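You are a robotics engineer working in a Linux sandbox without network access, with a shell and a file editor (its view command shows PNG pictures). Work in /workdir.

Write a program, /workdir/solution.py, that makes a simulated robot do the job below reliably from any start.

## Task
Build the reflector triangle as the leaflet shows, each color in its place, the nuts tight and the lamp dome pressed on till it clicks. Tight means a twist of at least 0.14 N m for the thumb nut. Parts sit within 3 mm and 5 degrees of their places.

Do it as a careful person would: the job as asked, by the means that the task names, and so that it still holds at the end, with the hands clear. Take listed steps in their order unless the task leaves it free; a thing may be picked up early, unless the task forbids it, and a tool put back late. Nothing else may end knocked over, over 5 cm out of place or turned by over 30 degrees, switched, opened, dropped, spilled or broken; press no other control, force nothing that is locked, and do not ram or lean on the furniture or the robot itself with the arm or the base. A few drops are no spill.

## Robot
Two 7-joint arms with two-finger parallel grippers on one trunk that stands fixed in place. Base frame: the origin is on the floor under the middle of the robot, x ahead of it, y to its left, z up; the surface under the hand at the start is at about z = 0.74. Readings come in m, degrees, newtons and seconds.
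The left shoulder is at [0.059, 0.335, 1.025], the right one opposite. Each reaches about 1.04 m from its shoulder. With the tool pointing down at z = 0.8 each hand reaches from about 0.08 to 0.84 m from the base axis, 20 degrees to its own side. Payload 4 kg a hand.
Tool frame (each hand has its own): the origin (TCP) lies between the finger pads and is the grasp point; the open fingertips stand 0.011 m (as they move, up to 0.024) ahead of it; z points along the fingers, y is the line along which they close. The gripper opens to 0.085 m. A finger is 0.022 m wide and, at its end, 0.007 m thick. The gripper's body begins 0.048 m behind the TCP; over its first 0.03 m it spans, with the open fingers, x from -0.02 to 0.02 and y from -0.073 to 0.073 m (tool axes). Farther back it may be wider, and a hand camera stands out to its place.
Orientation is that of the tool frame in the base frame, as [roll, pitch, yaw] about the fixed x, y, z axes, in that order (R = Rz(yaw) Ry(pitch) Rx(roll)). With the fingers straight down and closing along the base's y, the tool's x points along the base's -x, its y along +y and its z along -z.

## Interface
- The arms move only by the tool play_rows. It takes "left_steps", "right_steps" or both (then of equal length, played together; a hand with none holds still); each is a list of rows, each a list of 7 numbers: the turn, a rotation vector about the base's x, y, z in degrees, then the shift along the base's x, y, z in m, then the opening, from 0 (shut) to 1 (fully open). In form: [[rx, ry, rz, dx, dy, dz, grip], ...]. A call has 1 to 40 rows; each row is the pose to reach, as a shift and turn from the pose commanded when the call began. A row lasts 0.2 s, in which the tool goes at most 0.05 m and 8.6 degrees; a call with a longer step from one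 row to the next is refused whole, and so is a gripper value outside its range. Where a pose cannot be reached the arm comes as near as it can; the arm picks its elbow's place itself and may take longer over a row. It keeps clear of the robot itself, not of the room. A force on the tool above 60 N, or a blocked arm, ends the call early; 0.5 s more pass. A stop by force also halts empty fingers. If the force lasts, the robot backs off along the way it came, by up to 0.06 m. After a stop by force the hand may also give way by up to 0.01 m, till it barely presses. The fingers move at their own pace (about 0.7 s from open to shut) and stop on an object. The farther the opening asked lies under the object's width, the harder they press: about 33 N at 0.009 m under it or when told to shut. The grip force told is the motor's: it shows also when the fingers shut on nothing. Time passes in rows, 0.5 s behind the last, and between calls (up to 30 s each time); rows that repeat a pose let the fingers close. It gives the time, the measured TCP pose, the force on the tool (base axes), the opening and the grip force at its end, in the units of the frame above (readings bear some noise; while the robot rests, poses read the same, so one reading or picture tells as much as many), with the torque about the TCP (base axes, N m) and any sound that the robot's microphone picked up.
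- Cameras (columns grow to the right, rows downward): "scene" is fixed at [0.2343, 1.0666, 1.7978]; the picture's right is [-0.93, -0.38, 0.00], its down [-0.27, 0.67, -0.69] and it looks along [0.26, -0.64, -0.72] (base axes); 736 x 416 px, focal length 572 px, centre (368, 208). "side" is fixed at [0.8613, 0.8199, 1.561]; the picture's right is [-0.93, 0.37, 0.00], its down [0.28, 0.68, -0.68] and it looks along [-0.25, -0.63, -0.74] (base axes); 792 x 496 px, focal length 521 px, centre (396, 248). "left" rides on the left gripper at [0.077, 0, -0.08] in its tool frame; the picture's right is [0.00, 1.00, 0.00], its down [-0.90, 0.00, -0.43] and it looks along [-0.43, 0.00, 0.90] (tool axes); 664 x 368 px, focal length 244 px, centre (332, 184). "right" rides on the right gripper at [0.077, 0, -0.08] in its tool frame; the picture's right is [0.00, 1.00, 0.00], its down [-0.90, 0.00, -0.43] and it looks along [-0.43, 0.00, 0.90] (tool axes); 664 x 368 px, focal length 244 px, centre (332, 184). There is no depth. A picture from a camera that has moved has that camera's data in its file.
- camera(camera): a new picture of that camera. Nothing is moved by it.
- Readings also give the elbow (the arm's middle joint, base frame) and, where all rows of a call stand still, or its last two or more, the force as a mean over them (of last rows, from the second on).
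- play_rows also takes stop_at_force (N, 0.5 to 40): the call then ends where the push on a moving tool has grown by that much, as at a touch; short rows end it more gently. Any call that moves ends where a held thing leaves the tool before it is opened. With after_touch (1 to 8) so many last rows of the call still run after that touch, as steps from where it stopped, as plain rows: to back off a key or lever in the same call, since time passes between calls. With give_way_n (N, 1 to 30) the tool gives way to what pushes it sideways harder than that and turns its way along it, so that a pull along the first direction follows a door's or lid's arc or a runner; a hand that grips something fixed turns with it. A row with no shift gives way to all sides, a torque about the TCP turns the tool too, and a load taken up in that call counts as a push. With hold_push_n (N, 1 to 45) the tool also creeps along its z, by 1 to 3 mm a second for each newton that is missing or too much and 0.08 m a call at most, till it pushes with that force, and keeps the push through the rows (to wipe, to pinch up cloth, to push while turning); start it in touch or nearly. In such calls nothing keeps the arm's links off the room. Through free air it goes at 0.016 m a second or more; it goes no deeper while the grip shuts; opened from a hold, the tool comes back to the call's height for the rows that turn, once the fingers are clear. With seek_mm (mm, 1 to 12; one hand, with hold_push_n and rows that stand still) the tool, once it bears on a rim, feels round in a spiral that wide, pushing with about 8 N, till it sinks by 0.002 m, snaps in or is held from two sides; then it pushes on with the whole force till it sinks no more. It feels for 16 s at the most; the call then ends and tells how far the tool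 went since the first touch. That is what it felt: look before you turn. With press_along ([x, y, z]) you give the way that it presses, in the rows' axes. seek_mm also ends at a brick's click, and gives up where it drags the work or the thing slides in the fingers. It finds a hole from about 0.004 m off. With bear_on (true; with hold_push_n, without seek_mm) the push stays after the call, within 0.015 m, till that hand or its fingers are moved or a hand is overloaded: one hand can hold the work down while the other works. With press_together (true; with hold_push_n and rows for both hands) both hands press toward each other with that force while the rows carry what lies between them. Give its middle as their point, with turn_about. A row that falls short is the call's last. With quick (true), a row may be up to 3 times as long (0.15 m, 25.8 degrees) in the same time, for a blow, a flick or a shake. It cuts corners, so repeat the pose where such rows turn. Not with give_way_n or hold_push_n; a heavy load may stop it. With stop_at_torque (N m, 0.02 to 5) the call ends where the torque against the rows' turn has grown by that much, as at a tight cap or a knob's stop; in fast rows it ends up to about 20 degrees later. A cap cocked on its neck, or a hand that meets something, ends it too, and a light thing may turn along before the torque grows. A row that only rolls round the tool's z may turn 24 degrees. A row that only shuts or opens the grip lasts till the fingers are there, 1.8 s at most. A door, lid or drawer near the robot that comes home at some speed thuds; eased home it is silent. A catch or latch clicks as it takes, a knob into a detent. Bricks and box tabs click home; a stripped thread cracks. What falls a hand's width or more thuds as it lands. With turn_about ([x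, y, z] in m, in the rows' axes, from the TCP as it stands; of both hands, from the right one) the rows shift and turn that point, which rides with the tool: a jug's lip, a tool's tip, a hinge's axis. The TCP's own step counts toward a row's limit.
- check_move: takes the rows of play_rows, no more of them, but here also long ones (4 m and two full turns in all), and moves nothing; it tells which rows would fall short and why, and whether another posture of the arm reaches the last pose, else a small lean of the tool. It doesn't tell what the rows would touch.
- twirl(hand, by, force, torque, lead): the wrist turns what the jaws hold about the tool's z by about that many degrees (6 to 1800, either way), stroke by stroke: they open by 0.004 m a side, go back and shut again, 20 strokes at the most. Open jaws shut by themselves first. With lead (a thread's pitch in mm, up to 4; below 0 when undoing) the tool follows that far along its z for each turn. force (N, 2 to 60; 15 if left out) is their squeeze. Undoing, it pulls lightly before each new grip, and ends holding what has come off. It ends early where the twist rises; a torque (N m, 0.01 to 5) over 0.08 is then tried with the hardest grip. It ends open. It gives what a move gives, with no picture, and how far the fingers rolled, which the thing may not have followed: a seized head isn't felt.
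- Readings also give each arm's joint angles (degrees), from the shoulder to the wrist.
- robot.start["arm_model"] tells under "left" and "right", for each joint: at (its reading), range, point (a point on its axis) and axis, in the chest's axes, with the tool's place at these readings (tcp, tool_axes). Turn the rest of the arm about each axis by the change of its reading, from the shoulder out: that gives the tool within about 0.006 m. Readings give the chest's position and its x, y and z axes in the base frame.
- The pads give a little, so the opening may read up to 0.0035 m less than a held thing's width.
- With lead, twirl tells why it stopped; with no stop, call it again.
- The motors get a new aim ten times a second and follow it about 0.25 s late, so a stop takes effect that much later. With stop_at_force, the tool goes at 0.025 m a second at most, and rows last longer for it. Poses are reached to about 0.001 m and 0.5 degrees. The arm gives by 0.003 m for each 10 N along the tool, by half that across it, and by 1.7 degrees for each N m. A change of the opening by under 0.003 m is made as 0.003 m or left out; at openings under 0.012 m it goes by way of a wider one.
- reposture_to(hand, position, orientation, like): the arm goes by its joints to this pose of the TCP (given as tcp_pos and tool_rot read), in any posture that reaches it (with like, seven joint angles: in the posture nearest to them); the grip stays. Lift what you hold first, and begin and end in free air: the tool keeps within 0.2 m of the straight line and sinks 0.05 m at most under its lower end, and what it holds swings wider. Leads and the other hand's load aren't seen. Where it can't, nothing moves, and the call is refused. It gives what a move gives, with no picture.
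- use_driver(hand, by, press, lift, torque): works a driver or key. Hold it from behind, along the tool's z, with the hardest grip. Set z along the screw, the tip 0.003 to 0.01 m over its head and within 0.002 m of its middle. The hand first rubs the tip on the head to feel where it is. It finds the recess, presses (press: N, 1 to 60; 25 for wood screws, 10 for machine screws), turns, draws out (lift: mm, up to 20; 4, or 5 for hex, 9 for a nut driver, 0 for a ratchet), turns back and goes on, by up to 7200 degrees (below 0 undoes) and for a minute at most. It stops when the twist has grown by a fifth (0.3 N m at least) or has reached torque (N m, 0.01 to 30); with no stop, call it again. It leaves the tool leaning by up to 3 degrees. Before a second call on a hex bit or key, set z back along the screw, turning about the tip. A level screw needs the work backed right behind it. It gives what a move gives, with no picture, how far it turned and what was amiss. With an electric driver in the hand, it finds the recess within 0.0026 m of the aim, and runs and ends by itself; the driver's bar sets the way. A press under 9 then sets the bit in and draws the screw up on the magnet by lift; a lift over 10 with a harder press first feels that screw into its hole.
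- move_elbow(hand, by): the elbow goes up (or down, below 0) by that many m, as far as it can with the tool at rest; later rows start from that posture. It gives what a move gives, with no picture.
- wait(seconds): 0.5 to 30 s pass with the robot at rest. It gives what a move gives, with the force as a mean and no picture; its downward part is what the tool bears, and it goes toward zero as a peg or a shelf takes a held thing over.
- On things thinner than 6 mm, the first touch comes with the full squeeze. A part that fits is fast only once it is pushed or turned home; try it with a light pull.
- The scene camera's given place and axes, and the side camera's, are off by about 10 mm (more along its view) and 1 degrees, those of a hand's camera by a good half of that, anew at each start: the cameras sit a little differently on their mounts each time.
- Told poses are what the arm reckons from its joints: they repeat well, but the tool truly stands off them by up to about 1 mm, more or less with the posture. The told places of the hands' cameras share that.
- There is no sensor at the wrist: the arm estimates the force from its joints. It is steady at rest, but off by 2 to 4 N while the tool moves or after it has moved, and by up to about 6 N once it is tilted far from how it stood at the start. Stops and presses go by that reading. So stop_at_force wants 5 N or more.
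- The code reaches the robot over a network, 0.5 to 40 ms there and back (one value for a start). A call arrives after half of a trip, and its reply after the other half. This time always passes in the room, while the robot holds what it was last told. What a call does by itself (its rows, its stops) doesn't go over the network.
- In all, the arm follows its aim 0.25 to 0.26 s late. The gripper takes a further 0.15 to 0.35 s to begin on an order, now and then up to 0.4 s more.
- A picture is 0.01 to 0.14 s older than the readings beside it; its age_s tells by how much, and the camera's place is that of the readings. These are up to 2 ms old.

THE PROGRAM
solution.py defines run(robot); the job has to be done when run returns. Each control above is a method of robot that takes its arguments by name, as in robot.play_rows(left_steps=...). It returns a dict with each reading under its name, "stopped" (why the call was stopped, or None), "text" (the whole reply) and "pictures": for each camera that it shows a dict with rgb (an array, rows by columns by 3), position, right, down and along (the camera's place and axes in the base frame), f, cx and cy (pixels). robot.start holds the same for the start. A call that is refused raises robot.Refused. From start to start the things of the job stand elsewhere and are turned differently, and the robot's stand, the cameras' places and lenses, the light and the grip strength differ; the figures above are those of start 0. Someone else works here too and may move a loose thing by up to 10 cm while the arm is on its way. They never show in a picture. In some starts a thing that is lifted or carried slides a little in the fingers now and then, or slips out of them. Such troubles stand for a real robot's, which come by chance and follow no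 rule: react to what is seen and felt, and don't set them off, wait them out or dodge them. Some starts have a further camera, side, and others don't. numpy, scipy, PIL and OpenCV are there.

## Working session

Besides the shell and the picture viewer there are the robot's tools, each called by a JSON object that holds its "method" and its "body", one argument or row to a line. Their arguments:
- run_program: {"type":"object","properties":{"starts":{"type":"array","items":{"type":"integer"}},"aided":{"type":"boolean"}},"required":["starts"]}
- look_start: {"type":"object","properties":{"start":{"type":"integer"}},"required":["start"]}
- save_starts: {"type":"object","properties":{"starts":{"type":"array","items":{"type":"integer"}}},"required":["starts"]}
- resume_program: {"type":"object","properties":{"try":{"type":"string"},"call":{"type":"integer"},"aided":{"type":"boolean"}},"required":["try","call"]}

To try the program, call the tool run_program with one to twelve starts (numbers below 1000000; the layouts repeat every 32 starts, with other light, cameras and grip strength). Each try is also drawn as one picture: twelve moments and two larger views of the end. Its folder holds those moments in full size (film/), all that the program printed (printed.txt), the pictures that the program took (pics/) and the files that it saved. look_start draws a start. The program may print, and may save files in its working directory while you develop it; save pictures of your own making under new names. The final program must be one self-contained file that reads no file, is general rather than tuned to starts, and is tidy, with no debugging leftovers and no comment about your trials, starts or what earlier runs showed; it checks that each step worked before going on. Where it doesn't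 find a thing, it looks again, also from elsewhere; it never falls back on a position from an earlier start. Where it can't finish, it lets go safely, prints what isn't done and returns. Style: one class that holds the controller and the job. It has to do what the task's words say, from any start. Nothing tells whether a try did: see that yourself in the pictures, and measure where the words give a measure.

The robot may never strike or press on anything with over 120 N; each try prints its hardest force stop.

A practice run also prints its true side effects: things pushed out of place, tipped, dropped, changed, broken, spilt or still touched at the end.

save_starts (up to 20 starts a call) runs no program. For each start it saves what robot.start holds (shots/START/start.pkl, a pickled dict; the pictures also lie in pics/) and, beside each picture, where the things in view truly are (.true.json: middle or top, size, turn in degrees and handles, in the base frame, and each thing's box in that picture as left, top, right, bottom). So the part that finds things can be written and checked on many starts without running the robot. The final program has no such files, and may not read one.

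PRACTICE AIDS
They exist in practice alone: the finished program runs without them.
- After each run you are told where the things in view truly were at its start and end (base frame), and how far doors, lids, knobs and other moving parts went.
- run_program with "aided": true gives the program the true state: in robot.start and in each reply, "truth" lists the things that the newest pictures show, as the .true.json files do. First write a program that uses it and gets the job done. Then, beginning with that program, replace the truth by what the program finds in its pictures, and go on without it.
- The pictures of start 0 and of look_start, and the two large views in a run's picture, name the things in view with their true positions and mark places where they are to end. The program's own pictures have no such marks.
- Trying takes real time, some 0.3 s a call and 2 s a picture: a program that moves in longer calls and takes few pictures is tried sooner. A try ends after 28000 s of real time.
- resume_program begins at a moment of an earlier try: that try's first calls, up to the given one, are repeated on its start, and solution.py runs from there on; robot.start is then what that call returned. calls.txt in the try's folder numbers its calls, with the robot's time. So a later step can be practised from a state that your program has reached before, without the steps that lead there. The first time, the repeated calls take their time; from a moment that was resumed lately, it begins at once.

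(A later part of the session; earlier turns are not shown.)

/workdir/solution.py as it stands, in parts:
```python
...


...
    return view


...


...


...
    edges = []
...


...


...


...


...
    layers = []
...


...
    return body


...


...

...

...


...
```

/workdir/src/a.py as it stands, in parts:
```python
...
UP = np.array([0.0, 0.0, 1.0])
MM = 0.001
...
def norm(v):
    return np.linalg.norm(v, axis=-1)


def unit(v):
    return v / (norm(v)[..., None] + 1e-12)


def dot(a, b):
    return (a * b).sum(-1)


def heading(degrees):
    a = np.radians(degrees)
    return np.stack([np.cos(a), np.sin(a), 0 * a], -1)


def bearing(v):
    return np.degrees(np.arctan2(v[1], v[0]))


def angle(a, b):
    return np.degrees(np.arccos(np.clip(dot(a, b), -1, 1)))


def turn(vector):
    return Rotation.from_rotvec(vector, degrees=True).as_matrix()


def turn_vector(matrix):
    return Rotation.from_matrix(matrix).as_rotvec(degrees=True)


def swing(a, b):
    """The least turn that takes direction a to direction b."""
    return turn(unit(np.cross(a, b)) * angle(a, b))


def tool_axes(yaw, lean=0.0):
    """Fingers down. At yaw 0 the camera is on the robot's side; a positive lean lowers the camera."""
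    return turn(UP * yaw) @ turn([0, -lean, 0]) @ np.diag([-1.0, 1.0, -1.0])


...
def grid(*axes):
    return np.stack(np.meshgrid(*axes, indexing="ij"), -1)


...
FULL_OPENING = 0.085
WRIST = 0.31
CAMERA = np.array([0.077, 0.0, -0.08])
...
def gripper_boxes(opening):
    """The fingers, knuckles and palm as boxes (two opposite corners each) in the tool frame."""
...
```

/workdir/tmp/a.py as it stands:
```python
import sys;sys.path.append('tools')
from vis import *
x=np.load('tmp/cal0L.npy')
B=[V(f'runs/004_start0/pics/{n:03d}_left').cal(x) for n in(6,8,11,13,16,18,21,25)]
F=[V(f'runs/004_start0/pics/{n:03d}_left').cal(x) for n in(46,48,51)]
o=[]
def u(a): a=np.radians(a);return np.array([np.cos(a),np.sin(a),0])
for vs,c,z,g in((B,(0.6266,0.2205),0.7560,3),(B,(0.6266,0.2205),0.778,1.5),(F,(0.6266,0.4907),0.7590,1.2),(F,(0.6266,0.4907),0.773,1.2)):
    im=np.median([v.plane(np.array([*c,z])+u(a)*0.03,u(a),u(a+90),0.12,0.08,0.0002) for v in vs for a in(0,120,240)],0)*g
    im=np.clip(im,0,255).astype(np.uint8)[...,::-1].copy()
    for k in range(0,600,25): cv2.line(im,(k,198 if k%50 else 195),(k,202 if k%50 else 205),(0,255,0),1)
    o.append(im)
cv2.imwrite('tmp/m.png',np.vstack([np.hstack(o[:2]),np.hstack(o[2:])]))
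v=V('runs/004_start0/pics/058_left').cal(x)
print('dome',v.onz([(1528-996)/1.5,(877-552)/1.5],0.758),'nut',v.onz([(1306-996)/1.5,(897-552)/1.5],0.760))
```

View /workdir/tmp/m.png

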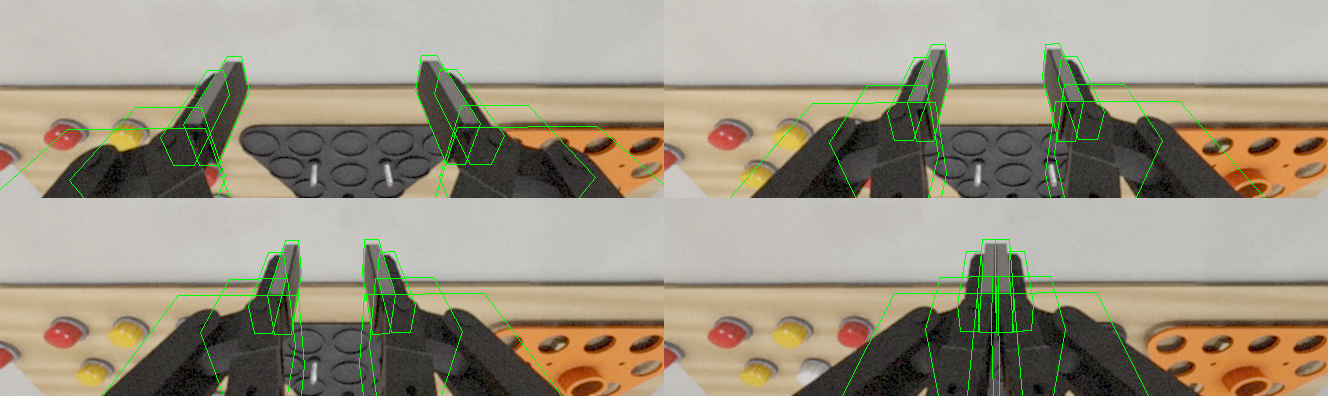

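```bash
cd /workdir; sed -i 's/\[19, 20, -38\]/[19, 20, -42]/; s/\[19, 34, -46\]/[19, 34, -50]/' src/a.py
cat >> src/a.py <<'E'


# ---------------------------------------------------------------- the kit

def round_part(width, hold, *sections):
    """A turned part: its width between the pads, the height at which it is held, and its convex sections
    from the foot up, each a colour and a profile of (radius, height). All in millimetres."""
    sections = [(colour, MM * np.array(profile)) for colour, profile in sections]
    profile = np.vstack([profile for _, profile in sections])
    return SimpleNamespace(width=width * MM, hold=hold * MM, sections=sections, profile=profile,
                           radius=profile[:, 0].max(), height=profile[:, 1].max())


def reflector(colour):
    return round_part(29.2, 10, ("grey", [(18, 0), (18, 3)]),
                      (colour, [(15, 3), (13.7, 15), (12, 17), (6, 18)]))


PARTS = {
    "white": reflector("pale"),
    "red": reflector("red"),
    "yellow": reflector("yellow"),
    "flasher": round_part(30.8, 11, ("dark", [(20, 0), (20, 4)]), ("green", [(15.5, 4), (15.5, 15)])),
    "nut": round_part(22, 11, ("dark", [(6, 0), (6, 6)]), ("dark", [(11, 6), (11, 16)])),
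    "dome": round_part(48.8, 7, ("red", [(23.8, 0), (23.8, 12), (22, 15), (17, 18), (9, 20)])),
}

CORNERS = 0.1155 * heading(np.array([0.0, 120.0, 240.0, 0.0]))
SEATS = np.array([CORNERS[k] + (CORNERS[k + 1] - CORNERS[k]) * i / 4 for k in range(3) for i in range(4)])
SEAT_COLOURS = ["white", "red", "yellow", "red"] * 3
STUDS = 0.048 * heading(np.array([0.0, 120.0, 240.0]))
BORDER = 0.025


def plate_shape(thickness, colour, contrast, hole_radius=0.0):
    """A triangular plate: points of its top face's edges with their outward normals. The contrast weighs
    red, green and blue so that the plate is darker than what lies around it."""
    points, normals = [], []
    for k in range(3):
        bend = heading(120 * k + np.linspace(-55, 55, 16))
        side = np.tile(heading(120.0 * k + 60), (44, 1))
        points += [CORNERS[k] + BORDER * bend, np.linspace(CORNERS[k], CORNERS[k + 1], 44) + BORDER * side]
        normals += [bend, side]
    if hole_radius:
        ring = heading(np.arange(0.0, 360, 20))
        points += [seat + hole_radius * ring for seat in SEATS]
        normals += [-ring] * len(SEATS)
    return SimpleNamespace(points=np.vstack(points), normals=np.vstack(normals), thickness=thickness,
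                           colour=colour, contrast=np.float32(contrast))


PLATES = {
    "back": plate_shape(0.005, "dark", [0.4, 0.5, 0.1]),
    "face": plate_shape(0.003, "orange", [-1, 0.5, 0.5], hole_radius=0.0164),
    "fitted face": plate_shape(0.003, "orange", [-1, 0.5, 0.5]),
}
E
cat > src/b.py <<'E'


# ---------------------------------------------------------------- pictures

def make_view(picture, mount):
    axes = Rotation.from_matrix(np.array([picture["right"], picture["down"], picture["along"]]).T).as_matrix()
    view = SimpleNamespace(rgb=np.float32(picture["rgb"]), centre=np.array([picture["cx"], picture["cy"]]) - 0.5,
                           told=(np.array(picture["position"]), axes, picture["f"]))
    view.free = np.zeros(view.rgb.shape[:2], np.uint8)
    view.free[3:-3, 3:-3] = 1
    return remount(view, mount)


def remount(view, mount):
    """Corrects the told camera pose by the mount's turn, shift and focal length error."""
    position, axes, focal = view.told
    view.position = position + axes @ mount[3:6]
    view.axes = axes @ turn(mount[:3])
    view.focal = focal * (1 + mount[6])
    return view


def project(view, points):
    local = (points - view.position) @ view.axes
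    return view.centre + view.focal * local[..., :2] / np.maximum(local[..., 2:], 0.005)


def rays(view, pixels):
    flat = (pixels - view.centre) / view.focal
    return np.concatenate([flat, np.ones_like(flat[..., :1])], -1) @ view.axes.T


def sample(image, pixels, method=cv2.INTER_LINEAR):
    pixels = np.float32(np.clip(pixels, -10, 5000))
    return cv2.remap(image, pixels[..., 0], pixels[..., 1], method)


def in_sight(view, points):
    return sample(view.free, project(view, points)[None], cv2.INTER_NEAREST)[0] > 0


def hide(view, points):
    """Marks the convex body spanned by the points as blocking the view."""
    hull = cv2.convexHull(np.int32(np.round(project(view, points))))
    cv2.fillConvexPoly(view.free, hull, 0)
    cv2.polylines(view.free, [hull], True, 0, 5)


def ramp(value, zero, one):
    return np.clip((value - zero) / (one - zero), 0, 1)


def table_white(view):
    """The colour that this camera gives the bare table."""
    spots = grid(np.arange(0.32, 0.82, 0.005), np.arange(-0.45, 0.7, 0.005), [0.74]).reshape(-1, 3)
    colours = sample(view.rgb, project(view, spots[in_sight(view, spots)])[None])[0]
    bright = colours[colours[:, 1] > 0.7 * np.percentile(colours[:, 1], 90)]
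    blueness = bright[:, 2] / (bright[:, 0] + 1)
    return np.median(bright[blueness > 0.85 * np.percentile(blueness, 95)], axis=0)


EDGE_DIRECTIONS = 8
COLOURS = ["red", "orange", "yellow", "green", "pale", "grey", "dark"]


def add_evidence(view, white):
    """Maps from -1 (against) to 1 (for): one for each direction of an edge, then one for each colour."""
    image = cv2.GaussianBlur(view.rgb, (0, 0), 1.0) / np.float32(white)
    r, g, b = np.moveaxis(image, -1, 0)
    value = np.maximum(np.maximum(r, g), b)
    saturation = (value - np.minimum(np.minimum(r, g), b)) / (value + 0.04)
    hue = (g - b) / np.maximum(r - b, 0.02)
    warm = r >= value
    neutral = ramp(saturation, 0.34, 0.2)
    colours = [warm * ramp(saturation, 0.25, 0.4) * ramp(hue, 0.26, 0.16),
               warm * ramp(saturation, 0.45, 0.6) * ramp(hue, 0.1, 0.18) * ramp(hue, 0.56, 0.48),
               warm * ramp(saturation, 0.56, 0.68) * ramp(hue, 0.48, 0.58),
               ramp((g - r) / (g + 0.04), 0.1, 0.25),
               neutral * ramp(value, 0.35, 0.5),
               neutral * ramp(value, 0.1, 0.2) * ramp(value, 0.95, 0.75),
               ramp(saturation, 0.45, 0.3) * ramp(value, 0.5, 0.35)]
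    dx, dy = (cv2.Sobel(image, cv2.CV_32F, i, 1 - i, scale=1 / 8) for i in (0, 1)[::-1])
    xx, xy, yy = dot(dx, dx), dot(dx, dy), dot(dy, dy)
    view.edge = ramp(np.sqrt(xx + yy) / (value + 0.3), 0.012, 0.04)
    edges = []
    for c, s, _ in np.float32(heading(np.arange(EDGE_DIRECTIONS) * 180 / EDGE_DIRECTIONS)):
        edges.append(view.edge * ramp((c * c * xx + 2 * c * s * xy + s * s * yy) / (xx + yy + 1e-9), 0.6, 0.85))
    view.evidence = (2 * np.float32(edges + colours) - 1) * view.free
    view.image = view.rgb / np.float32(white)


def colour_map(view, colour):
    return view.evidence[EDGE_DIRECTIONS + COLOURS.index(colour)]


def find_edges(view, points, normals, reach, contrast=None):
    """Searches up to `reach` pixels along each normal. Returns the edges' pixels and which were found."""
    pixels = project(view, points)
    steps = np.arange(-reach - 2, reach + 2.01, 0.25)
    lines = pixels[:, None] + steps[:, None] * normals[:, None]
    across = normals[:, None, ::-1] * [-1, 1]
    profiles = sum(sample(view.image, lines + k * across, cv2.INTER_CUBIC) for k in (-1, 0, 1)) / 3
    slopes = 4 * ndimage.gaussian_filter1d(profiles, 2.5, axis=1, order=1)
    strength = norm(slopes) if contrast is None else slopes @ contrast
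    middle = strength[:, 8:-8]
    peaks = middle * (middle >= strength[:, 7:-9]) * (middle >= strength[:, 9:-7])
    best = (peaks * (1 - 0.4 * (steps[8:-8] / reach) ** 2)).argmax(1)
    edges = pixels + normals * steps[8:-8][best, None]
    unhidden = sample(view.free, edges[None], cv2.INTER_NEAREST)[0] > 0
    return edges, (peaks[np.arange(len(best)), best] > 0.018) & unhidden & in_sight(view, points)


# ---------------------------------------------------------------- outlines and fitting

def thing(kind, origin, axes=np.eye(3)):
    return SimpleNamespace(kind=kind, origin=np.array(origin, float), axes=axes, support=0.0, score=0.0)


def tilt(body):
    return angle(body.axes[:, 2], UP)


def plate_outline(view, plate):
    """The plate's outline in this view: points, and their normals in the picture."""
    shape = PLATES[plate.kind]
    points, normals = plate.origin + shape.points @ plate.axes.T, shape.normals @ plate.axes.T
    wall_seen = dot(view.told[0] - points, normals) > 0
    points = points - np.outer(wall_seen * shape.thickness, plate.axes[:, 2])
    along = unit(project(view, points + 1e-4 * np.cross(plate.axes[:, 2], normals)) - project(view, points))
    return points, along[:, ::-1] * [-1, 1]


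def section_outlines(view, profile, feet, axes, count):
    """Outlines of one convex turned section in many poses: points, and their normals in the picture."""
    radii, heights = profile.T
    feet, axes = feet[:, None], axes[:, None]
    sight = unit(feet + axes * heights.mean() - view.position)
    right = unit(np.cross(view.axes[:, 1], sight))
    ring = heading(np.arange(count) * 360 / count)
    normals = outward = ring[:, :1] * right + ring[:, 1:2] * np.cross(sight, right)
    for _ in range(2):
        axial = dot(normals, axes)[..., None]
        radial = normals - axial * axes
        widest = (axial * heights + norm(radial)[..., None] * radii).argmax(-1)
        points = feet + heights[widest][..., None] * axes + radii[widest][..., None] * unit(radial)
        ray = points - view.position
        normals = unit(outward - sight * (dot(ray, outward) / dot(ray, sight))[..., None])
    return points, unit((normals @ view.axes)[..., :2])


def part_outlines(view, kind, feet, axes, count):
    """For each section of a part in many poses: its outline, pixels inside it, and what the other section hides."""
    layers = []
    for colour, profile in PARTS[kind].sections:
        points, normals = section_outlines(view, profile, feet, axes, count)
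        pixels = project(view, points)
        middle = pixels.mean(1, keepdims=True)
        inner = middle + (pixels - middle) * np.resize([0.85, 0.5, 0.75], count)[:, None]
        shown = np.ones(pixels.shape[:2], bool)
        layers.append(SimpleNamespace(colour=colour, points=points, normals=normals, pixels=pixels, inner=inner,
                                      edge_shown=shown, inner_shown=shown))
    if len(layers) == 2:
        from_above = dot(view.position - feet, axes) > PARTS[kind].sections[0][1][-1, 1]
        for back, front, behind in ((*layers, from_above), (*layers[::-1], ~from_above)):
            def outside(pixels):
                return (pixels @ front.normals.swapaxes(1, 2) - dot(front.pixels, front.normals)[:, None]).max(-1) > 0.5
            back.inner_shown = outside(back.inner) | ~behind[:, None]
            back.edge_shown = outside(back.pixels) | (~behind[:, None] & (back.colour != front.colour))
    return layers


def outline(view, body):
    if body.kind in PLATES:
        return plate_outline(view, body)
    layers = part_outlines(view, body.kind, body.origin[None], body.axes[None, :, 2], 48)
    return (np.vstack([layer.points[layer.edge_shown] for layer in layers]),
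            np.vstack([layer.normals[layer.edge_shown] for layer in layers]))


def fit(views, body, slack, reaches=(3, 2, 1.5)):
    """Moves a body until its outline lies on the pictures' edges. `slack` is how far it may be off at first:
    along x, y, z in millimetres, then about x, y, z. The result's support is the share of its outline found."""
    body = thing(body.kind, body.origin, body.axes)
    contrast = PLATES[body.kind].contrast if body.kind in PLATES else None
    prior = np.diag((np.r_[MM * np.array(slack[:3]), np.radians(slack[3:])] + 1e-6) ** -2)
    moved = np.zeros(6)
    for reach in reaches:
        rows, misses, visible = [], [], 0
        for view in views:
            points, normals = outline(view, body)
            edges, found = find_edges(view, points, normals, reach, contrast)
            visible += in_sight(view, points).sum()
            pixels = project(view, points)
            slope = np.c_[view.focal * normals, -dot(normals, pixels - view.centre)] @ view.axes.T
            slope /= np.maximum((points - view.position) @ view.axes[:, 2:], 0.005)
            rows.append(np.c_[slope, np.cross(points - body.origin, slope)][found])
            misses.append(dot(edges - pixels, normals)[found])
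        rows, misses, step = np.vstack(rows), np.concatenate(misses), np.zeros(6)
        for scale in (reach, reach / 2, reach / 3, reach / 3):
            weighted = rows.T * 0.5 / (1 + ((misses - rows @ step) / scale) ** 2)
            step = np.linalg.solve(weighted @ rows + prior, weighted @ misses - prior @ moved)
        moved += step
        body.origin, body.axes = body.origin + step[:3], turn(np.degrees(step[3:])) @ body.axes
        body.support = (abs(misses - rows @ step) < 0.9).sum() / max(visible, 20)
    return body


def search_plate(views, kind, z):
    """The place and turn at which a triangle of the plate's colour best matches the pictures."""
    cell = 0.004
    spots = grid(np.arange(0.15, 1.0, cell), np.arange(-0.5, 0.95, cell), [z])[:, :, 0]
    seen = sum(sample(np.float32(view.free), project(view, spots)) for view in views)
    mosaic = sum(sample(colour_map(view, PLATES[kind].colour), project(view, spots)) for view in views)
    mosaic /= np.maximum(seen, 1)
    offsets = grid(cell * np.arange(-40, 41), cell * np.arange(-40, 41), [0.0])[:, :, 0]
    options = []
    for yaw in range(-60, 60, 4):
        local = offsets @ turn(UP * yaw)
        beyond = np.maximum((local @ -unit(CORNERS).T).max(-1) - norm(CORNERS[0]) / 2, norm(local) - norm(CORNERS[0]))
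        solid = (beyond < BORDER) & (norm(local[:, :, None] - SEATS).min(-1) > 0.018)
        around = (beyond > BORDER) & (beyond < BORDER + 0.016)
        match = cv2.filter2D(mosaic, -1, np.float32(solid / solid.sum() - 0.7 * around / around.sum()),
                             borderType=cv2.BORDER_CONSTANT)
        options.append((match.max(), yaw, spots.reshape(-1, 3)[match.argmax()]))
    _, yaw, spot = max(options, key=lambda option: option[0])
    return thing(kind, spot, turn(UP * yaw))


def calibrate_mount(views, plate):
    """Finds a hand camera's mount, and the back plate, from views all round it. Also returns the least
    share of the plate's outline that agrees in any of the views."""
    def placed(x):
        return thing("back", plate.origin + x[7:10], turn(UP * x[10]) @ plate.axes)

    def misses(x):
        return [(dot(project(view, outline(remount(view, x[:7]), placed(x))[0]) - edges, normals) + x[11])[found]
                for view, normals, edges, found in matches]

    spread = np.array([1, 1, 1, 0.008, 0.008, 0.008, 0.002, 0.02, 0.02, 0.02, 5, 0.3])
    x = np.zeros(12)
    for reach in (16, 8, 3, 2, 2):
        matches = []
        for view in views:
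            points, normals = outline(remount(view, x[:7]), placed(x))
            matches.append((view, normals, *find_edges(view, points, normals, reach, PLATES["back"].contrast)))
        x = least_squares(lambda x: np.concatenate(misses(x) + [x / spread]), x, loss="cauchy",
                          f_scale=reach / 3, x_scale=spread, max_nfev=12).x
    agreement = min((abs(miss) < 1.5).sum() / max(in_sight(view, outline(view, placed(x))[0]).sum(), 30)
                    for view, miss in zip(views, misses(x)))
    return x[:7], placed(x), agreement
E
cat > src/d.py <<'E'


# ---------------------------------------------------------------- the controller and the job

HANDS = ("left", "right")
SIDE = {"left": 1, "right": -1}
OTHER = {"left": "right", "right": "left"}


class TriangleBuilder:
    """Drives both arms through the job. A step that goes wrong raises RuntimeError and is tried afresh."""

    def __init__(self, robot):
        self.robot = robot
        self.now = robot.start
        chest, chest_axes = np.array(self.now["chest position"]), np.array(self.now["chest axes"])
        self.shoulder = {hand: chest + np.array([0.059, 0.335 * SIDE[hand], 0]) @ chest_axes for hand in HANDS}
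        self.opening = dict.fromkeys(HANDS, FULL_OPENING)
        self.mount = {hand: np.zeros(7) for hand in HANDS}
        self.white = {}
        self.plate = None
        self.face = None
        self.loose = []
        self.fitted = {}

    # ------------------------------------------------------------ moving

    def pose(self, hand):
        axes = Rotation.from_euler("xyz", self.now[hand + "_tool_rot"], degrees=True).as_matrix()
        return np.array(self.now[hand + "_tcp_pos"]), axes

    def twist(self, hand, position, axes, near=180.0):
        """The hand's turn about its own axis; 0 and 360, with the camera towards the shoulder, are its limits."""
        upright = swing(axes[:, 2], -UP) @ axes
        twist = bearing(-upright[:, 0]) - bearing(position - self.shoulder[hand])
        return near + (twist - near + 180) % 360 - 180

    def reaches(self, hand, position, axes):
        arm = position - WRIST * axes[:, 2] - self.shoulder[hand]
        return (0.27 < norm(arm[:2]) and norm(arm) < 0.718 and angle(unit(arm), axes[:, 2]) < 125
                and 22 < self.twist(hand, position, axes) < 338)

    def row(self, hand, turned=(0, 0, 0), shift=(0, 0, 0)):
        return [*map(float, turned), *map(float, shift), float(self.opening[hand] / FULL_OPENING)]

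    def play(self, hand, rows, **options):
        """Plays the rows. Returns whether they ended at a touch that was asked for."""
        self.now = self.robot.play_rows(**{hand + "_steps": rows}, **options)
        stopped = self.now["stopped"]
        if stopped and "as much as was asked" not in self.now["text"]:
            raise RuntimeError(f"the {hand} arm stopped: {stopped}")
        return bool(stopped)

    def go(self, hand, *poses, opening=None, step=0.04):
        """Moves through the poses in straight lines, turning the way round that the wrist allows."""
        if opening is not None:
            self.opening[hand] = opening

        def state(position, axes, near=180.0):
            yaw = self.twist(hand, position, axes, near) + bearing(position - self.shoulder[hand])
            return np.r_[position, turn_vector(swing(-UP, axes[:, 2])), yaw]

        states = [state(*self.pose(hand), 180 - SIDE[hand] * self.now[hand + "_joint angles"][6])]
        for pose in poses:
            change = state(*pose) - states[-1]
            count = int(max(norm(change[:3]) / step, norm(change[3:]) / 7.5)) + 1
            states += list(np.linspace(states[-1], state(*pose), count + 1)[1:])
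        path = [(s[:3], turn(s[3:6]) @ tool_axes(s[6])) for s in states]
        for first in range(0, len(path) - 1, 22):
            position, axes = path[first]
            self.play(hand, [self.row(hand, turn_vector(a @ axes.T), p - position) for p, a in path[first + 1:first + 23]])
        position, axes = self.pose(hand)
        if norm(position - path[-1][0]) > 0.008 or norm(turn_vector(axes @ path[-1][1].T)) > 4:
            raise RuntimeError(f"the {hand} arm fell short of its aim")

    def shift(self, hand, by, step=0.03, **options):
        count = int(norm(by) / step) + 1
        return self.play(hand, [self.row(hand, shift=by * (i + 1) / count) for i in range(count)], **options)

    def lower(self, hand, depth, force=7):
        """Goes straight down. Returns whether it ended early at a touch."""
        return self.shift(hand, -UP * depth, step=0.003, stop_at_force=force)

    def grip(self, hand, opening):
        self.opening[hand] = opening
        self.play(hand, [self.row(hand)])

    def park(self, hand):
        position = self.shoulder[hand] + [0.3, 0.1 * SIDE[hand], 0.0]
        if norm(self.pose(hand)[0] - position) > 0.02:
            self.rise(hand)
            self.go(hand, (position, tool_axes(70.0 * SIDE[hand])))

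    def rise(self, hand):
        """Takes the fingers up out of the parts, and inward if the arm is stretched."""
        position, axes = self.pose(hand)
        height = (self.plate.origin[2] if self.plate else 0.76) + 0.065 - position[2]
        if height > 0.003:
            self.shift(hand, UP * height)

    # ------------------------------------------------------------ looking

    def look(self, hand):
        view = make_view(self.robot.camera(camera=hand)["pictures"][hand], self.mount[hand])
        position, axes = self.pose(hand)
        for box in gripper_boxes(self.now[hand + "_opening"]):
            hide(view, position + grid(*box.T).reshape(-1, 3) @ axes.T)
        if hand not in self.white:
            self.white[hand] = table_white(view)
        add_evidence(view, self.white[hand])
        return view

    def look_at(self, hand, point, offset, like):
        """Takes a picture with the point at this offset in the tool frame, from the reachable
        orientation that is nearest to `like`."""
        options = [like] + [turn(lean * heading(towards)) @ tool_axes(yaw) for yaw in range(0, 360, 15)
                            for towards in [bearing(point - self.shoulder[hand]) - 90] for lean in range(0, 50, 7)]
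        for axes in sorted(options, key=lambda axes: -np.trace(axes @ like.T)):
            position = point - axes @ offset
            if self.reaches(hand, position, axes) and position[2] > point[2] + 0.06:
                self.rise(hand)
                self.go(hand, (position, axes))
                return self.look(hand)
        raise RuntimeError(f"the {hand} camera cannot get to {point.round(2)}")

    def look_down(self, hand, x, y, distance=0.3):
        self.opening[hand] = FULL_OPENING
        point = np.array([x, y, 0.75])
        return self.look_at(hand, point, CAMERA + distance * unit(np.array([-0.2, 0, 1])),
                            tool_axes(bearing(point - self.shoulder[hand]) + 30 * SIDE[hand]))

    def calibrate(self, hand):
        self.park(OTHER[hand])
        for x, y in ((0.58, 0.2), (0.55, 0.0), (0.55, 0.35)):
            view = self.look_down(hand, x, y - 0.15 * (hand == "right"), 0.34)
            plate = fit([view], search_plate([view], "back", 0.754), (20, 20, 20, 2, 2, 5), (8, 4, 2))
            if plate.support < 0.6:
                continue
            plate = thing("back", plate.origin, turn(UP * bearing(plate.axes[:, 0])))
            outward = bearing(plate.origin - self.shoulder[hand])
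            views = [view]
            for twist, lean, sideways in ((40, 25, 0.0), (90, 0, 0.04), (140, -30, -0.04), (200, 0, 0.0), (230, -35, 0.04),
                                          (290, 15, -0.04)):
                views.append(self.look_at(hand, plate.origin, np.array([0.035, sideways, 0.13]),
                                          tool_axes(outward + twist * SIDE[hand], lean)))
            mount, plate, agreement = calibrate_mount(views, plate)
            if agreement > 0.6:
                self.mount[hand], self.plate = mount, plate
                return views
        raise RuntimeError(f"the {hand} camera did not find the back plate")
E
cat > src/collect.py <<'E'

def run(robot):
    import sys,time,pickle,traceback
    sys.stdout=open('log.txt','w',buffering=1)
    np.set_printoptions(precision=4,suppress=True,linewidth=200)
    rec=[]
    class D(TriangleBuilder):
        tag='cal'
        def look(s,h):
            v=super().look(h)
            rec.append(dict(tag=s.tag,hand=h,rgb=np.uint8(v.rgb),told=v.told,centre=v.centre,free=v.free,pose=s.pose(h),opening=s.now[h+'_opening'],truth=s.now.get('truth')))
            print(s.tag,h,s.now['clock'],s.pose(h)[0],s.now[h+'_joint angles'],s.now[h+'_elbow']);return v
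    b=D(robot);t0=time.time()
    try:
        for h,spots in (('right',((0.76,-0.12),(0.72,-0.38),(0.55,-0.33),(0.40,-0.20))),('left',((0.45,0.50),(0.72,0.48),(0.75,0.15),(0.42,0.10)))):
            b.tag='cal';b.calibrate(h);print(h,b.mount[h],b.plate.origin,bearing(b.plate.axes[:,0]),b.white[h],time.time()-t0)
            b.tag='survey'
            for x,y in spots: b.look_down(h,x,y)
            T=[t for t in robot.start['truth'] if 'plate' not in t['name'] and (t['centre'][1]<0)==(h=='right')]
            T.sort(key=lambda t:-t['tilt']-10*(t['centre'][2]<0.752))
            seen=set();b.tag='close'
            P=[np.array(t['centre']) for t in T if t['name'][:5] not in seen and not seen.add(t['name'][:5])]
            if h=='left':P.append(b.plate.origin+[0.14,-0.125,0.005])
            for p in P:
                b.opening[h]=0.06
                like=tool_axes(bearing(p-b.shoulder[h])+30*SIDE[h])
                try:
                    b.look_at(h,p,np.array([0.03,0.06,0.1]),like);b.look_at(h,p+UP*-0.012,np.array([0,0,0.07]),like)
                except RuntimeError as e: print(e)
        b.tag='leaflet';b.look_at('left',b.plate.origin+[0.25,0.05,0.1],np.array([0.04,0,0.12]),tool_axes(20,45))
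    except Exception: traceback.print_exc(file=sys.stdout)
    pickle.dump(dict(rec=rec,mount=b.mount,white=b.white,plate=(b.plate.origin,b.plate.axes),truth=robot.start['truth']),open('rec.pkl','wb'))
    print(robot.start['truth'][0],time.time()-t0)
E
cat src/a.py src/b.py src/d.py src/collect.py > solution.py
cat > tmp/t1.py <<'E'
import json,time,sys
exec(open('src/a.py').read()+open('src/b.py').read())
np.set_printoptions(precision=4,suppress=True,linewidth=200)
def load(f,white=None,o=0.085):
    c=json.load(open(f+'.json'));c['rgb']=cv2.imread(f+'.png')[...,::-1];v=make_view(c,np.zeros(7))
    Rt=v.told[1]@np.array([[0,1,0],[-.9026,0,-.4305],[-.4305,0,.9026]]);tcp=v.told[0]-Rt@CAMERA
    for b in gripper_boxes(o): hide(v,tcp+grid(*b.T).reshape(-1,3)@Rt.T)
    v.w=table_white(v) if white is None else white;add_evidence(v,v.w);return v
t=time.time();v=load('start0/pics/000_left');print(v.w,time.time()-t)
p=search_plate([v],'back',.754);print(p,time.time()-t);p=fit([v],p,(20,20,20,2,2,5),(8,4,2));print(p,time.time()-t)
vs=[load(f'runs/004_start0/pics/{n:03d}_left',v.w) for n in(3,6,8,11,13,16,18)]
print(calibrate_mount(vs,thing('back',p.origin)),time.time()-t,np.load('tmp/cal0L.npy'))
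E
python3 tmp/t1.py
```

```text
[153.0234 151.4199 144.0791] 0.11422920227050781
namespace(kind='back', origin=array([0.61 , 0.22 , 0.754]), axes=array([[1., 0., 0.],
       [0., 1., 0.],
       [0., 0., 1.]]), support=0.0, score=0.0) 0.30818605422973633
namespace(kind='back', origin=array([0.6293, 0.2238, 0.7397]), axes=array([[ 0.9999, -0.0059,  0.0116],
       [ 0.0059,  1.    ,  0.0045],
       [-0.0116, -0.0044,  0.9999]]), support=np.float64(0.8666666666666667), score=0.0) 0.31462645530700684
(array([-0.6619, -0.2421,  0.053 ,  0.0006, -0.0007, -0.0053, -0.0017]), namespace(kind='back', origin=array([0.6265, 0.2205, 0.7541]), axes=array([[ 1.    , -0.0056,  0.    ],
       [ 0.0056,  1.    ,  0.    ],
       [ 0.    ,  0.    ,  1.    ]]), support=0.0, score=0.0), np.float64(0.9722222222222222)) 1.218977451324463 [-0.0117 -0.0056  0.0083  0.0008 -0.0009 -0.0048  0.      0.      0.      0.    ]
```

{"method": "run_program", "body": {
  "starts": [0,33,35,38,49,55],
  "aided": true
}}

```text
start 0: the program ran to its end; ended at 101 s after 86 calls; force stops 0; side effects: none; picture: runs/016_start0/film.png
truly, at the start (base frame, m): back plate middle [0.656, 0.22, 0.764], turned -90.0 degrees; white round reflector middle [0.622, -0.019, 0.758], turned -90.0 degrees; red round reflector middle [0.552, 0.048, 0.758], turned -90.0 degrees; yellow round reflector middle [0.708, -0.025, 0.758], turned -154.0 degrees; red round reflector middle [0.59, -0.184, 0.758], turned 158.0 degrees; white round reflector middle [0.378, -0.23, 0.749], turned 11.0 degrees; red round reflector middle [0.79, -0.178, 0.758], turned -141.0 degrees; yellow round reflector middle [0.552, -0.019, 0.758], turned -90.0 degrees; red round reflector middle [0.622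, 0.048, 0.758], turned -90.0 degrees; white round reflector middle [0.692, 0.048, 0.758], turned -90.0 degrees; red round reflector middle [0.552, -0.086, 0.758], turned -90.0 degrees; yellow round reflector middle [0.622, -0.086, 0.758], turned -90.0 degrees; red round reflector middle [0.715, -0.175, 0.758], turned 5.0 degrees; flasher unit middle [0.762, 0.355, 0.758], turned -90.0 degrees; orange face plate middle [0.656, 0.49, 0.765], turned -90.0 degrees; thumb nut middle [0.775, -0.007, 0.757], turned 119.0 degrees
truly, at the end (base frame, m): back plate middle [0.656, 0.22, 0.764], turned -90.0 degrees; white round reflector middle [0.622, -0.019, 0.758], turned -90.0 degrees; red round reflector middle [0.552, 0.048, 0.758], turned -90.0 degrees; yellow round reflector middle [0.708, -0.025, 0.758], turned -154.0 degrees; red round reflector middle [0.59, -0.184, 0.758], turned 158.0 degrees; white round reflector middle [0.378, -0.23, 0.749], turned 11.0 degrees; red round reflector middle [0.79, -0.178, 0.758], turned -141.0 degrees; yellow round reflector middle [0.552, -0.019, 0.758], turned -90.0 degrees; red round reflector middle [0.622, 0.048, 0.758], turned -90.0 degrees; white round reflector middle [0.692, 0.048, 0.758], turned -90.0 degrees; red round reflector middle [0.552, -0.086, 0.758], turned -90.0 degrees; yellow round reflector middle [0.622, -0.086, 0.758], turned -90.0 degrees; red round reflector middle [0.715, -0.175, 0.758], turned 5.0 degrees; flasher unit middle [0.762, 0.355, 0.758], turned -90.0 degrees; orange face plate middle [0.656, 0.49, 0.765], turned -90.0 degrees; thumb nut middle [0.775, -0.007, 0.757], turned 119.0 degrees

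start 33: the program ran to its end; ended at 120 s after 94 calls; force stops 0; side effects: none; picture: runs/016_start33/film.png
truly, at the start (base frame, m): back plate middle [0.606, 0.07, 0.764], turned -90.0 degrees; white round reflector middle [0.572, -0.169, 0.758], turned -90.0 degrees; red round reflector middle [0.502, -0.102, 0.758], turned -90.0 degrees; yellow round reflector middle [0.775, -0.34, 0.755], turned 80.0 degrees; red round reflector middle [0.449, -0.358, 0.749], turned 99.0 degrees; white round reflector middle [0.551, -0.4, 0.749], turned -177.0 degrees; red round reflector middle [0.698, -0.337, 0.758], turned 24.0 degrees; yellow round reflector middle [0.502, -0.169, 0.758], turned -90.0 degrees; red round reflector middle [0.572, -0.102, 0.758], turned -90.0 degrees; white round reflector middle [0.642, -0.102, 0.758], turned -90.0 degrees; red round reflector middle [0.502, -0.236, 0.758], turned -90.0 degrees; yellow round reflector middle [0.572, -0.236, 0.758], turned -90.0 degrees; red round reflector middle [0.664, -0.212, 0.758], turned 165.0 degrees; flasher unit middle [0.712, 0.205, 0.758], turned -90.0 degrees; orange face plate middle [0.529, 0.35, 0.765], turned 3.0 degrees; thumb nut middle [0.698, -0.132, 0.757], turned 169.0 degrees
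truly, at the end (base frame, m): back plate middle [0.606, 0.07, 0.764], turned -90.0 degrees; white round reflector middle [0.572, -0.169, 0.758], turned -90.0 degrees; red round reflector middle [0.502, -0.102, 0.758], turned -90.0 degrees; yellow round reflector middle [0.775, -0.34, 0.755], turned 80.0 degrees; red round reflector middle [0.449, -0.358, 0.749], turned 99.0 degrees; white round reflector middle [0.551, -0.4, 0.749], turned -177.0 degrees; red round reflector middle [0.698, -0.337, 0.758], turned 24.0 degrees; yellow round reflector middle [0.502, -0.169, 0.758], turned -90.0 degrees; red round reflector middle [0.572, -0.102, 0.758], turned -90.0 degrees; white round reflector middle [0.642, -0.102, 0.758], turned -90.0 degrees; red round reflector middle [0.502, -0.236, 0.758], turned -90.0 degrees; yellow round reflector middle [0.572, -0.236, 0.758], turned -90.0 degrees; red round reflector middle [0.664, -0.212, 0.758], turned 165.0 degrees; flasher unit middle [0.712, 0.205, 0.758], turned -90.0 degrees; orange face plate middle [0.529, 0.35, 0.765], turned 3.0 degrees; thumb nut middle [0.698, -0.132, 0.757], turned 169.0 degrees

start 35: the program ran to its end; ended at 110 s after 92 calls; force stops 0; side effects: none; picture: runs/016_start35/film.png
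truly, at the start (base frame, m): back plate middle [0.606, 0.27, 0.764], turned -90.0 degrees; white round reflector middle [0.572, 0.031, 0.758], turned -90.0 degrees; red round reflector middle [0.502, 0.098, 0.758], turned -90.0 degrees; yellow round reflector middle [0.771, -0.148, 0.755], turned 146.0 degrees; red round reflector middle [0.572, -0.192, 0.749], turned 130.0 degrees; white round reflector middle [0.43, -0.129, 0.753], turned -115.0 degrees; red round reflector middle [0.65, -0.129, 0.758], turned -60.0 degrees; yellow round reflector middle [0.502, 0.031, 0.758], turned -90.0 degrees; red round reflector middle [0.572, 0.098, 0.758], turned -90.0 degrees; white round reflector middle [0.642, 0.098, 0.758], turned -90.0 degrees; red round reflector middle [0.347, -0.047, 0.749], turned 27.0 degrees; yellow round reflector middle [0.56, -0.038, 0.758], turned -164.0 degrees; red round reflector middle [0.631, -0.044, 0.758], turned -24.0 degrees; flasher unit middle [0.712, 0.405, 0.758], turned -90.0 degrees; orange face plate middle [0.487, 0.547, 0.762], turned 90.0 degrees; thumb nut middle [0.735, 0.068, 0.757], turned 44.0 degrees
truly, at the end (base frame, m): back plate middle [0.606, 0.27, 0.764], turned -90.0 degrees; white round reflector middle [0.572, 0.031, 0.758], turned -90.0 degrees; red round reflector middle [0.502, 0.098, 0.758], turned -90.0 degrees; yellow round reflector middle [0.771, -0.148, 0.755], turned 146.0 degrees; red round reflector middle [0.572, -0.192, 0.749], turned 130.0 degrees; white round reflector middle [0.43, -0.129, 0.753], turned -115.0 degrees; red round reflector middle [0.65, -0.129, 0.758], turned -60.0 degrees; yellow round reflector middle [0.502, 0.031, 0.758], turned -90.0 degrees; red round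 reflector middle [0.572, 0.098, 0.758], turned -90.0 degrees; white round reflector middle [0.642, 0.098, 0.758], turned -90.0 degrees; red round reflector middle [0.347, -0.047, 0.749], turned 27.0 degrees; yellow round reflector middle [0.56, -0.038, 0.758], turned -164.0 degrees; red round reflector middle [0.631, -0.044, 0.758], turned -24.0 degrees; flasher unit middle [0.712, 0.405, 0.758], turned -90.0 degrees; orange face plate middle [0.487, 0.547, 0.762], turned 90.0 degrees; thumb nut middle [0.735, 0.068, 0.757], turned 44.0 degrees

start 38: the program ran to its end; ended at 126 s after 103 calls; force stops 0; side effects: none; picture: runs/016_start38/film.png
truly, at the start (base frame, m): back plate middle [0.606, 0.22, 0.764], turned -90.0 degrees; white round reflector middle [0.578, -0.03, 0.758], turned 46.0 degrees; red round reflector middle [0.502, 0.048, 0.758], turned -90.0 degrees; yellow round reflector middle [0.774, -0.145, 0.756], turned -62.0 degrees; red round reflector middle [0.483, -0.196, 0.756], turned 121.0 degrees; white round reflector middle [0.558, -0.261, 0.749], turned -25.0 degrees; red round reflector middle [0.642, -0.019, 0.758], turned -90.0 degrees; yellow round reflector middle [0.502, -0.019, 0.758], turned -90.0 degrees; red round reflector middle [0.572, 0.048, 0.758], turned -90.0 degrees; white round reflector middle [0.642, 0.058, 0.758], turned -19.0 degrees; red round reflector middle [0.502, -0.086, 0.758], turned -90.0 degrees; yellow round reflector middle [0.572, -0.086, 0.758], turned -90.0 degrees; red round reflector middle [0.787, -0.067, 0.749], turned -29.0 degrees; flasher unit middle [0.712, 0.355, 0.758], turned -90.0 degrees; orange face plate middle [0.476, 0.511, 0.761], turned 79.0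 degrees; thumb nut middle [0.702, 0.019, 0.757], turned -157.0 degrees
truly, at the end (base frame, m): back plate middle [0.606, 0.22, 0.764], turned -90.0 degrees; white round reflector middle [0.578, -0.03, 0.758], turned 46.0 degrees; red round reflector middle [0.502, 0.048, 0.758], turned -90.0 degrees; yellow round reflector middle [0.774, -0.145, 0.756], turned -62.0 degrees; red round reflector middle [0.483, -0.196, 0.756], turned 121.0 degrees; white round reflector middle [0.558, -0.261, 0.749], turned -25.0 degrees; red round reflector middle [0.642, -0.019, 0.758], turned -90.0 degrees; yellow round reflector middle [0.502, -0.019, 0.758], turned -90.0 degrees; red round reflector middle [0.572, 0.048, 0.758], turned -90.0 degrees; white round reflector middle [0.642, 0.058, 0.758], turned -19.0 degrees; red round reflector middle [0.502, -0.086, 0.758], turned -90.0 degrees; yellow round reflector middle [0.572, -0.086, 0.758], turned -90.0 degrees; red round reflector middle [0.787, -0.067, 0.749], turned -29.0 degrees; flasher unit middle [0.712, 0.355, 0.758], turned -90.0 degrees; orange face plate middle [0.476, 0.511, 0.761], turned 79.0 degrees; thumb nut middle [0.702, 0.019, 0.757], turned -157.0 degrees

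start 49: the program ran to its end; ended at 99 s after 79 calls; force stops 0; side effects: none; picture: runs/016_start49/film.png
truly, at the start (base frame, m): back plate middle [0.606, 0.07, 0.764], turned -90.0 degrees; white round reflector middle [0.572, -0.169, 0.758], turned -90.0 degrees; red round reflector middle [0.502, -0.102, 0.758], turned -90.0 degrees; yellow round reflector middle [0.654, -0.355, 0.754], turned 49.0 degrees; red round reflector middle [0.576, -0.414, 0.749], turned -72.0 degrees; white round reflector middle [0.487, -0.405, 0.749], turned -64.0 degrees; red round reflector middle [0.766, -0.29, 0.758], turned -165.0 degrees; yellow round reflector middle [0.502, -0.169, 0.758], turned -90.0 degrees; red round reflector middle [0.594, -0.098, 0.758], turned -121.0 degrees; white round reflector middle [0.656, -0.098, 0.758], turned 17.0 degrees; red round reflector middle [0.502, -0.236, 0.758], turned -90.0 degrees; yellow round reflector middle [0.572, -0.236, 0.758], turned -90.0 degrees; red round reflector middle [0.746, -0.36, 0.749], turned -30.0 degrees; flasher unit middle [0.712, 0.205, 0.758], turned -90.0 degrees; orange face plate middle [0.511, 0.379, 0.765], turned 10.0 degrees; thumb nut middle [0.717, -0.14, 0.757], turned -90.0 degrees
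truly, at the end (base frame, m): back plate middle [0.606, 0.07, 0.764], turned -90.0 degrees; white round reflector middle [0.572, -0.169, 0.758], turned -90.0 degrees; red round reflector middle [0.502, -0.102, 0.758], turned -90.0 degrees; yellow round reflector middle [0.654, -0.355, 0.754], turned 49.0 degrees; red round reflector middle [0.576, -0.414, 0.749], turned -72.0 degrees; white round reflector middle [0.487, -0.405, 0.749], turned -64.0 degrees; red round reflector middle [0.766, -0.29, 0.758], turned -165.0 degrees; yellow round reflector middle [0.502, -0.169, 0.758], turned -90.0 degrees; red round reflector middle [0.594, -0.098, 0.758], turned -121.0 degrees; white round reflector middle [0.656, -0.098, 0.758], turned 17.0 degrees; red round reflector middle [0.502, -0.236, 0.758], turned -90.0 degrees; yellow round reflector middle [0.572, -0.236, 0.758], turned -90.0 degrees; red round reflector middle [0.746, -0.36, 0.749], turned -30.0 degrees; flasher unit middle [0.712, 0.205, 0.758], turned -90.0 degrees; orange face plate middle [0.511, 0.379, 0.765], turned 10.0 degrees; thumb nut middle [0.717, -0.14, 0.757], turned -90.0 degrees

start 55: the program ran to its end; ended at 97 s after 78 calls; force stops 0; side effects: none; picture: runs/016_start55/film.png
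truly, at the start (base frame, m): back plate middle [0.606, 0.17, 0.764], turned -90.0 degrees; white round reflector middle [0.572, -0.069, 0.758], turned -90.0 degrees; red round reflector middle [0.502, -0.002, 0.758], turned -90.0 degrees; yellow round reflector middle [0.744, -0.249, 0.755], turned 5.0 degrees; red round reflector middle [0.572, -0.203, 0.758], turned -90.0 degrees; white round reflector middle [0.429, -0.183, 0.749], turned 121.0 degrees; red round reflector middle [0.659, -0.256, 0.753], turned 102.0 degrees; yellow round reflector middle [0.502, -0.069, 0.758], turned -90.0 degrees; red round reflector middle [0.572, -0.002, 0.758], turned -90.0 degrees; white round reflector middle [0.642, -0.002, 0.758], turned -90.0 degrees; red round reflector middle [0.502, -0.136, 0.758], turned -90.0 degrees; yellow round reflector middle [0.572, -0.136, 0.758], turned -90.0 degrees; red round reflector middle [0.64, -0.13, 0.758], turned 27.0 degrees; flasher unit middle [0.724, 0.399, 0.758], turned -1.0 degrees; orange face plate middle [0.517, 0.438, 0.765], turned 178.0 degrees; thumb nut middle [0.704, -0.019, 0.757], turned -89.0 degrees
truly, at the end (base frame, m): back plate middle [0.606, 0.17, 0.764], turned -90.0 degrees; white round reflector middle [0.572, -0.069, 0.758], turned -90.0 degrees; red round reflector middle [0.502, -0.002, 0.758], turned -90.0 degrees; yellow round reflector middle [0.744, -0.249, 0.755], turned 5.0 degrees; red round reflector middle [0.572, -0.203, 0.758], turned -90.0 degrees; white round reflector middle [0.429, -0.183, 0.749], turned 121.0 degrees; red round reflector middle [0.659, -0.256, 0.753], turned 102.0 degrees; yellow round reflector middle [0.502, -0.069, 0.758], turned -90.0 degrees; red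 round reflector middle [0.572, -0.002, 0.758], turned -90.0 degrees; white round reflector middle [0.642, -0.002, 0.758], turned -90.0 degrees; red round reflector middle [0.502, -0.136, 0.758], turned -90.0 degrees; yellow round reflector middle [0.572, -0.136, 0.758], turned -90.0 degrees; red round reflector middle [0.64, -0.13, 0.758], turned 27.0 degrees; flasher unit middle [0.724, 0.399, 0.758], turned -1.0 degrees; orange face plate middle [0.517, 0.438, 0.765], turned 178.0 degrees; thumb nut middle [0.704, -0.019, 0.757], turned -89.0 degrees
```

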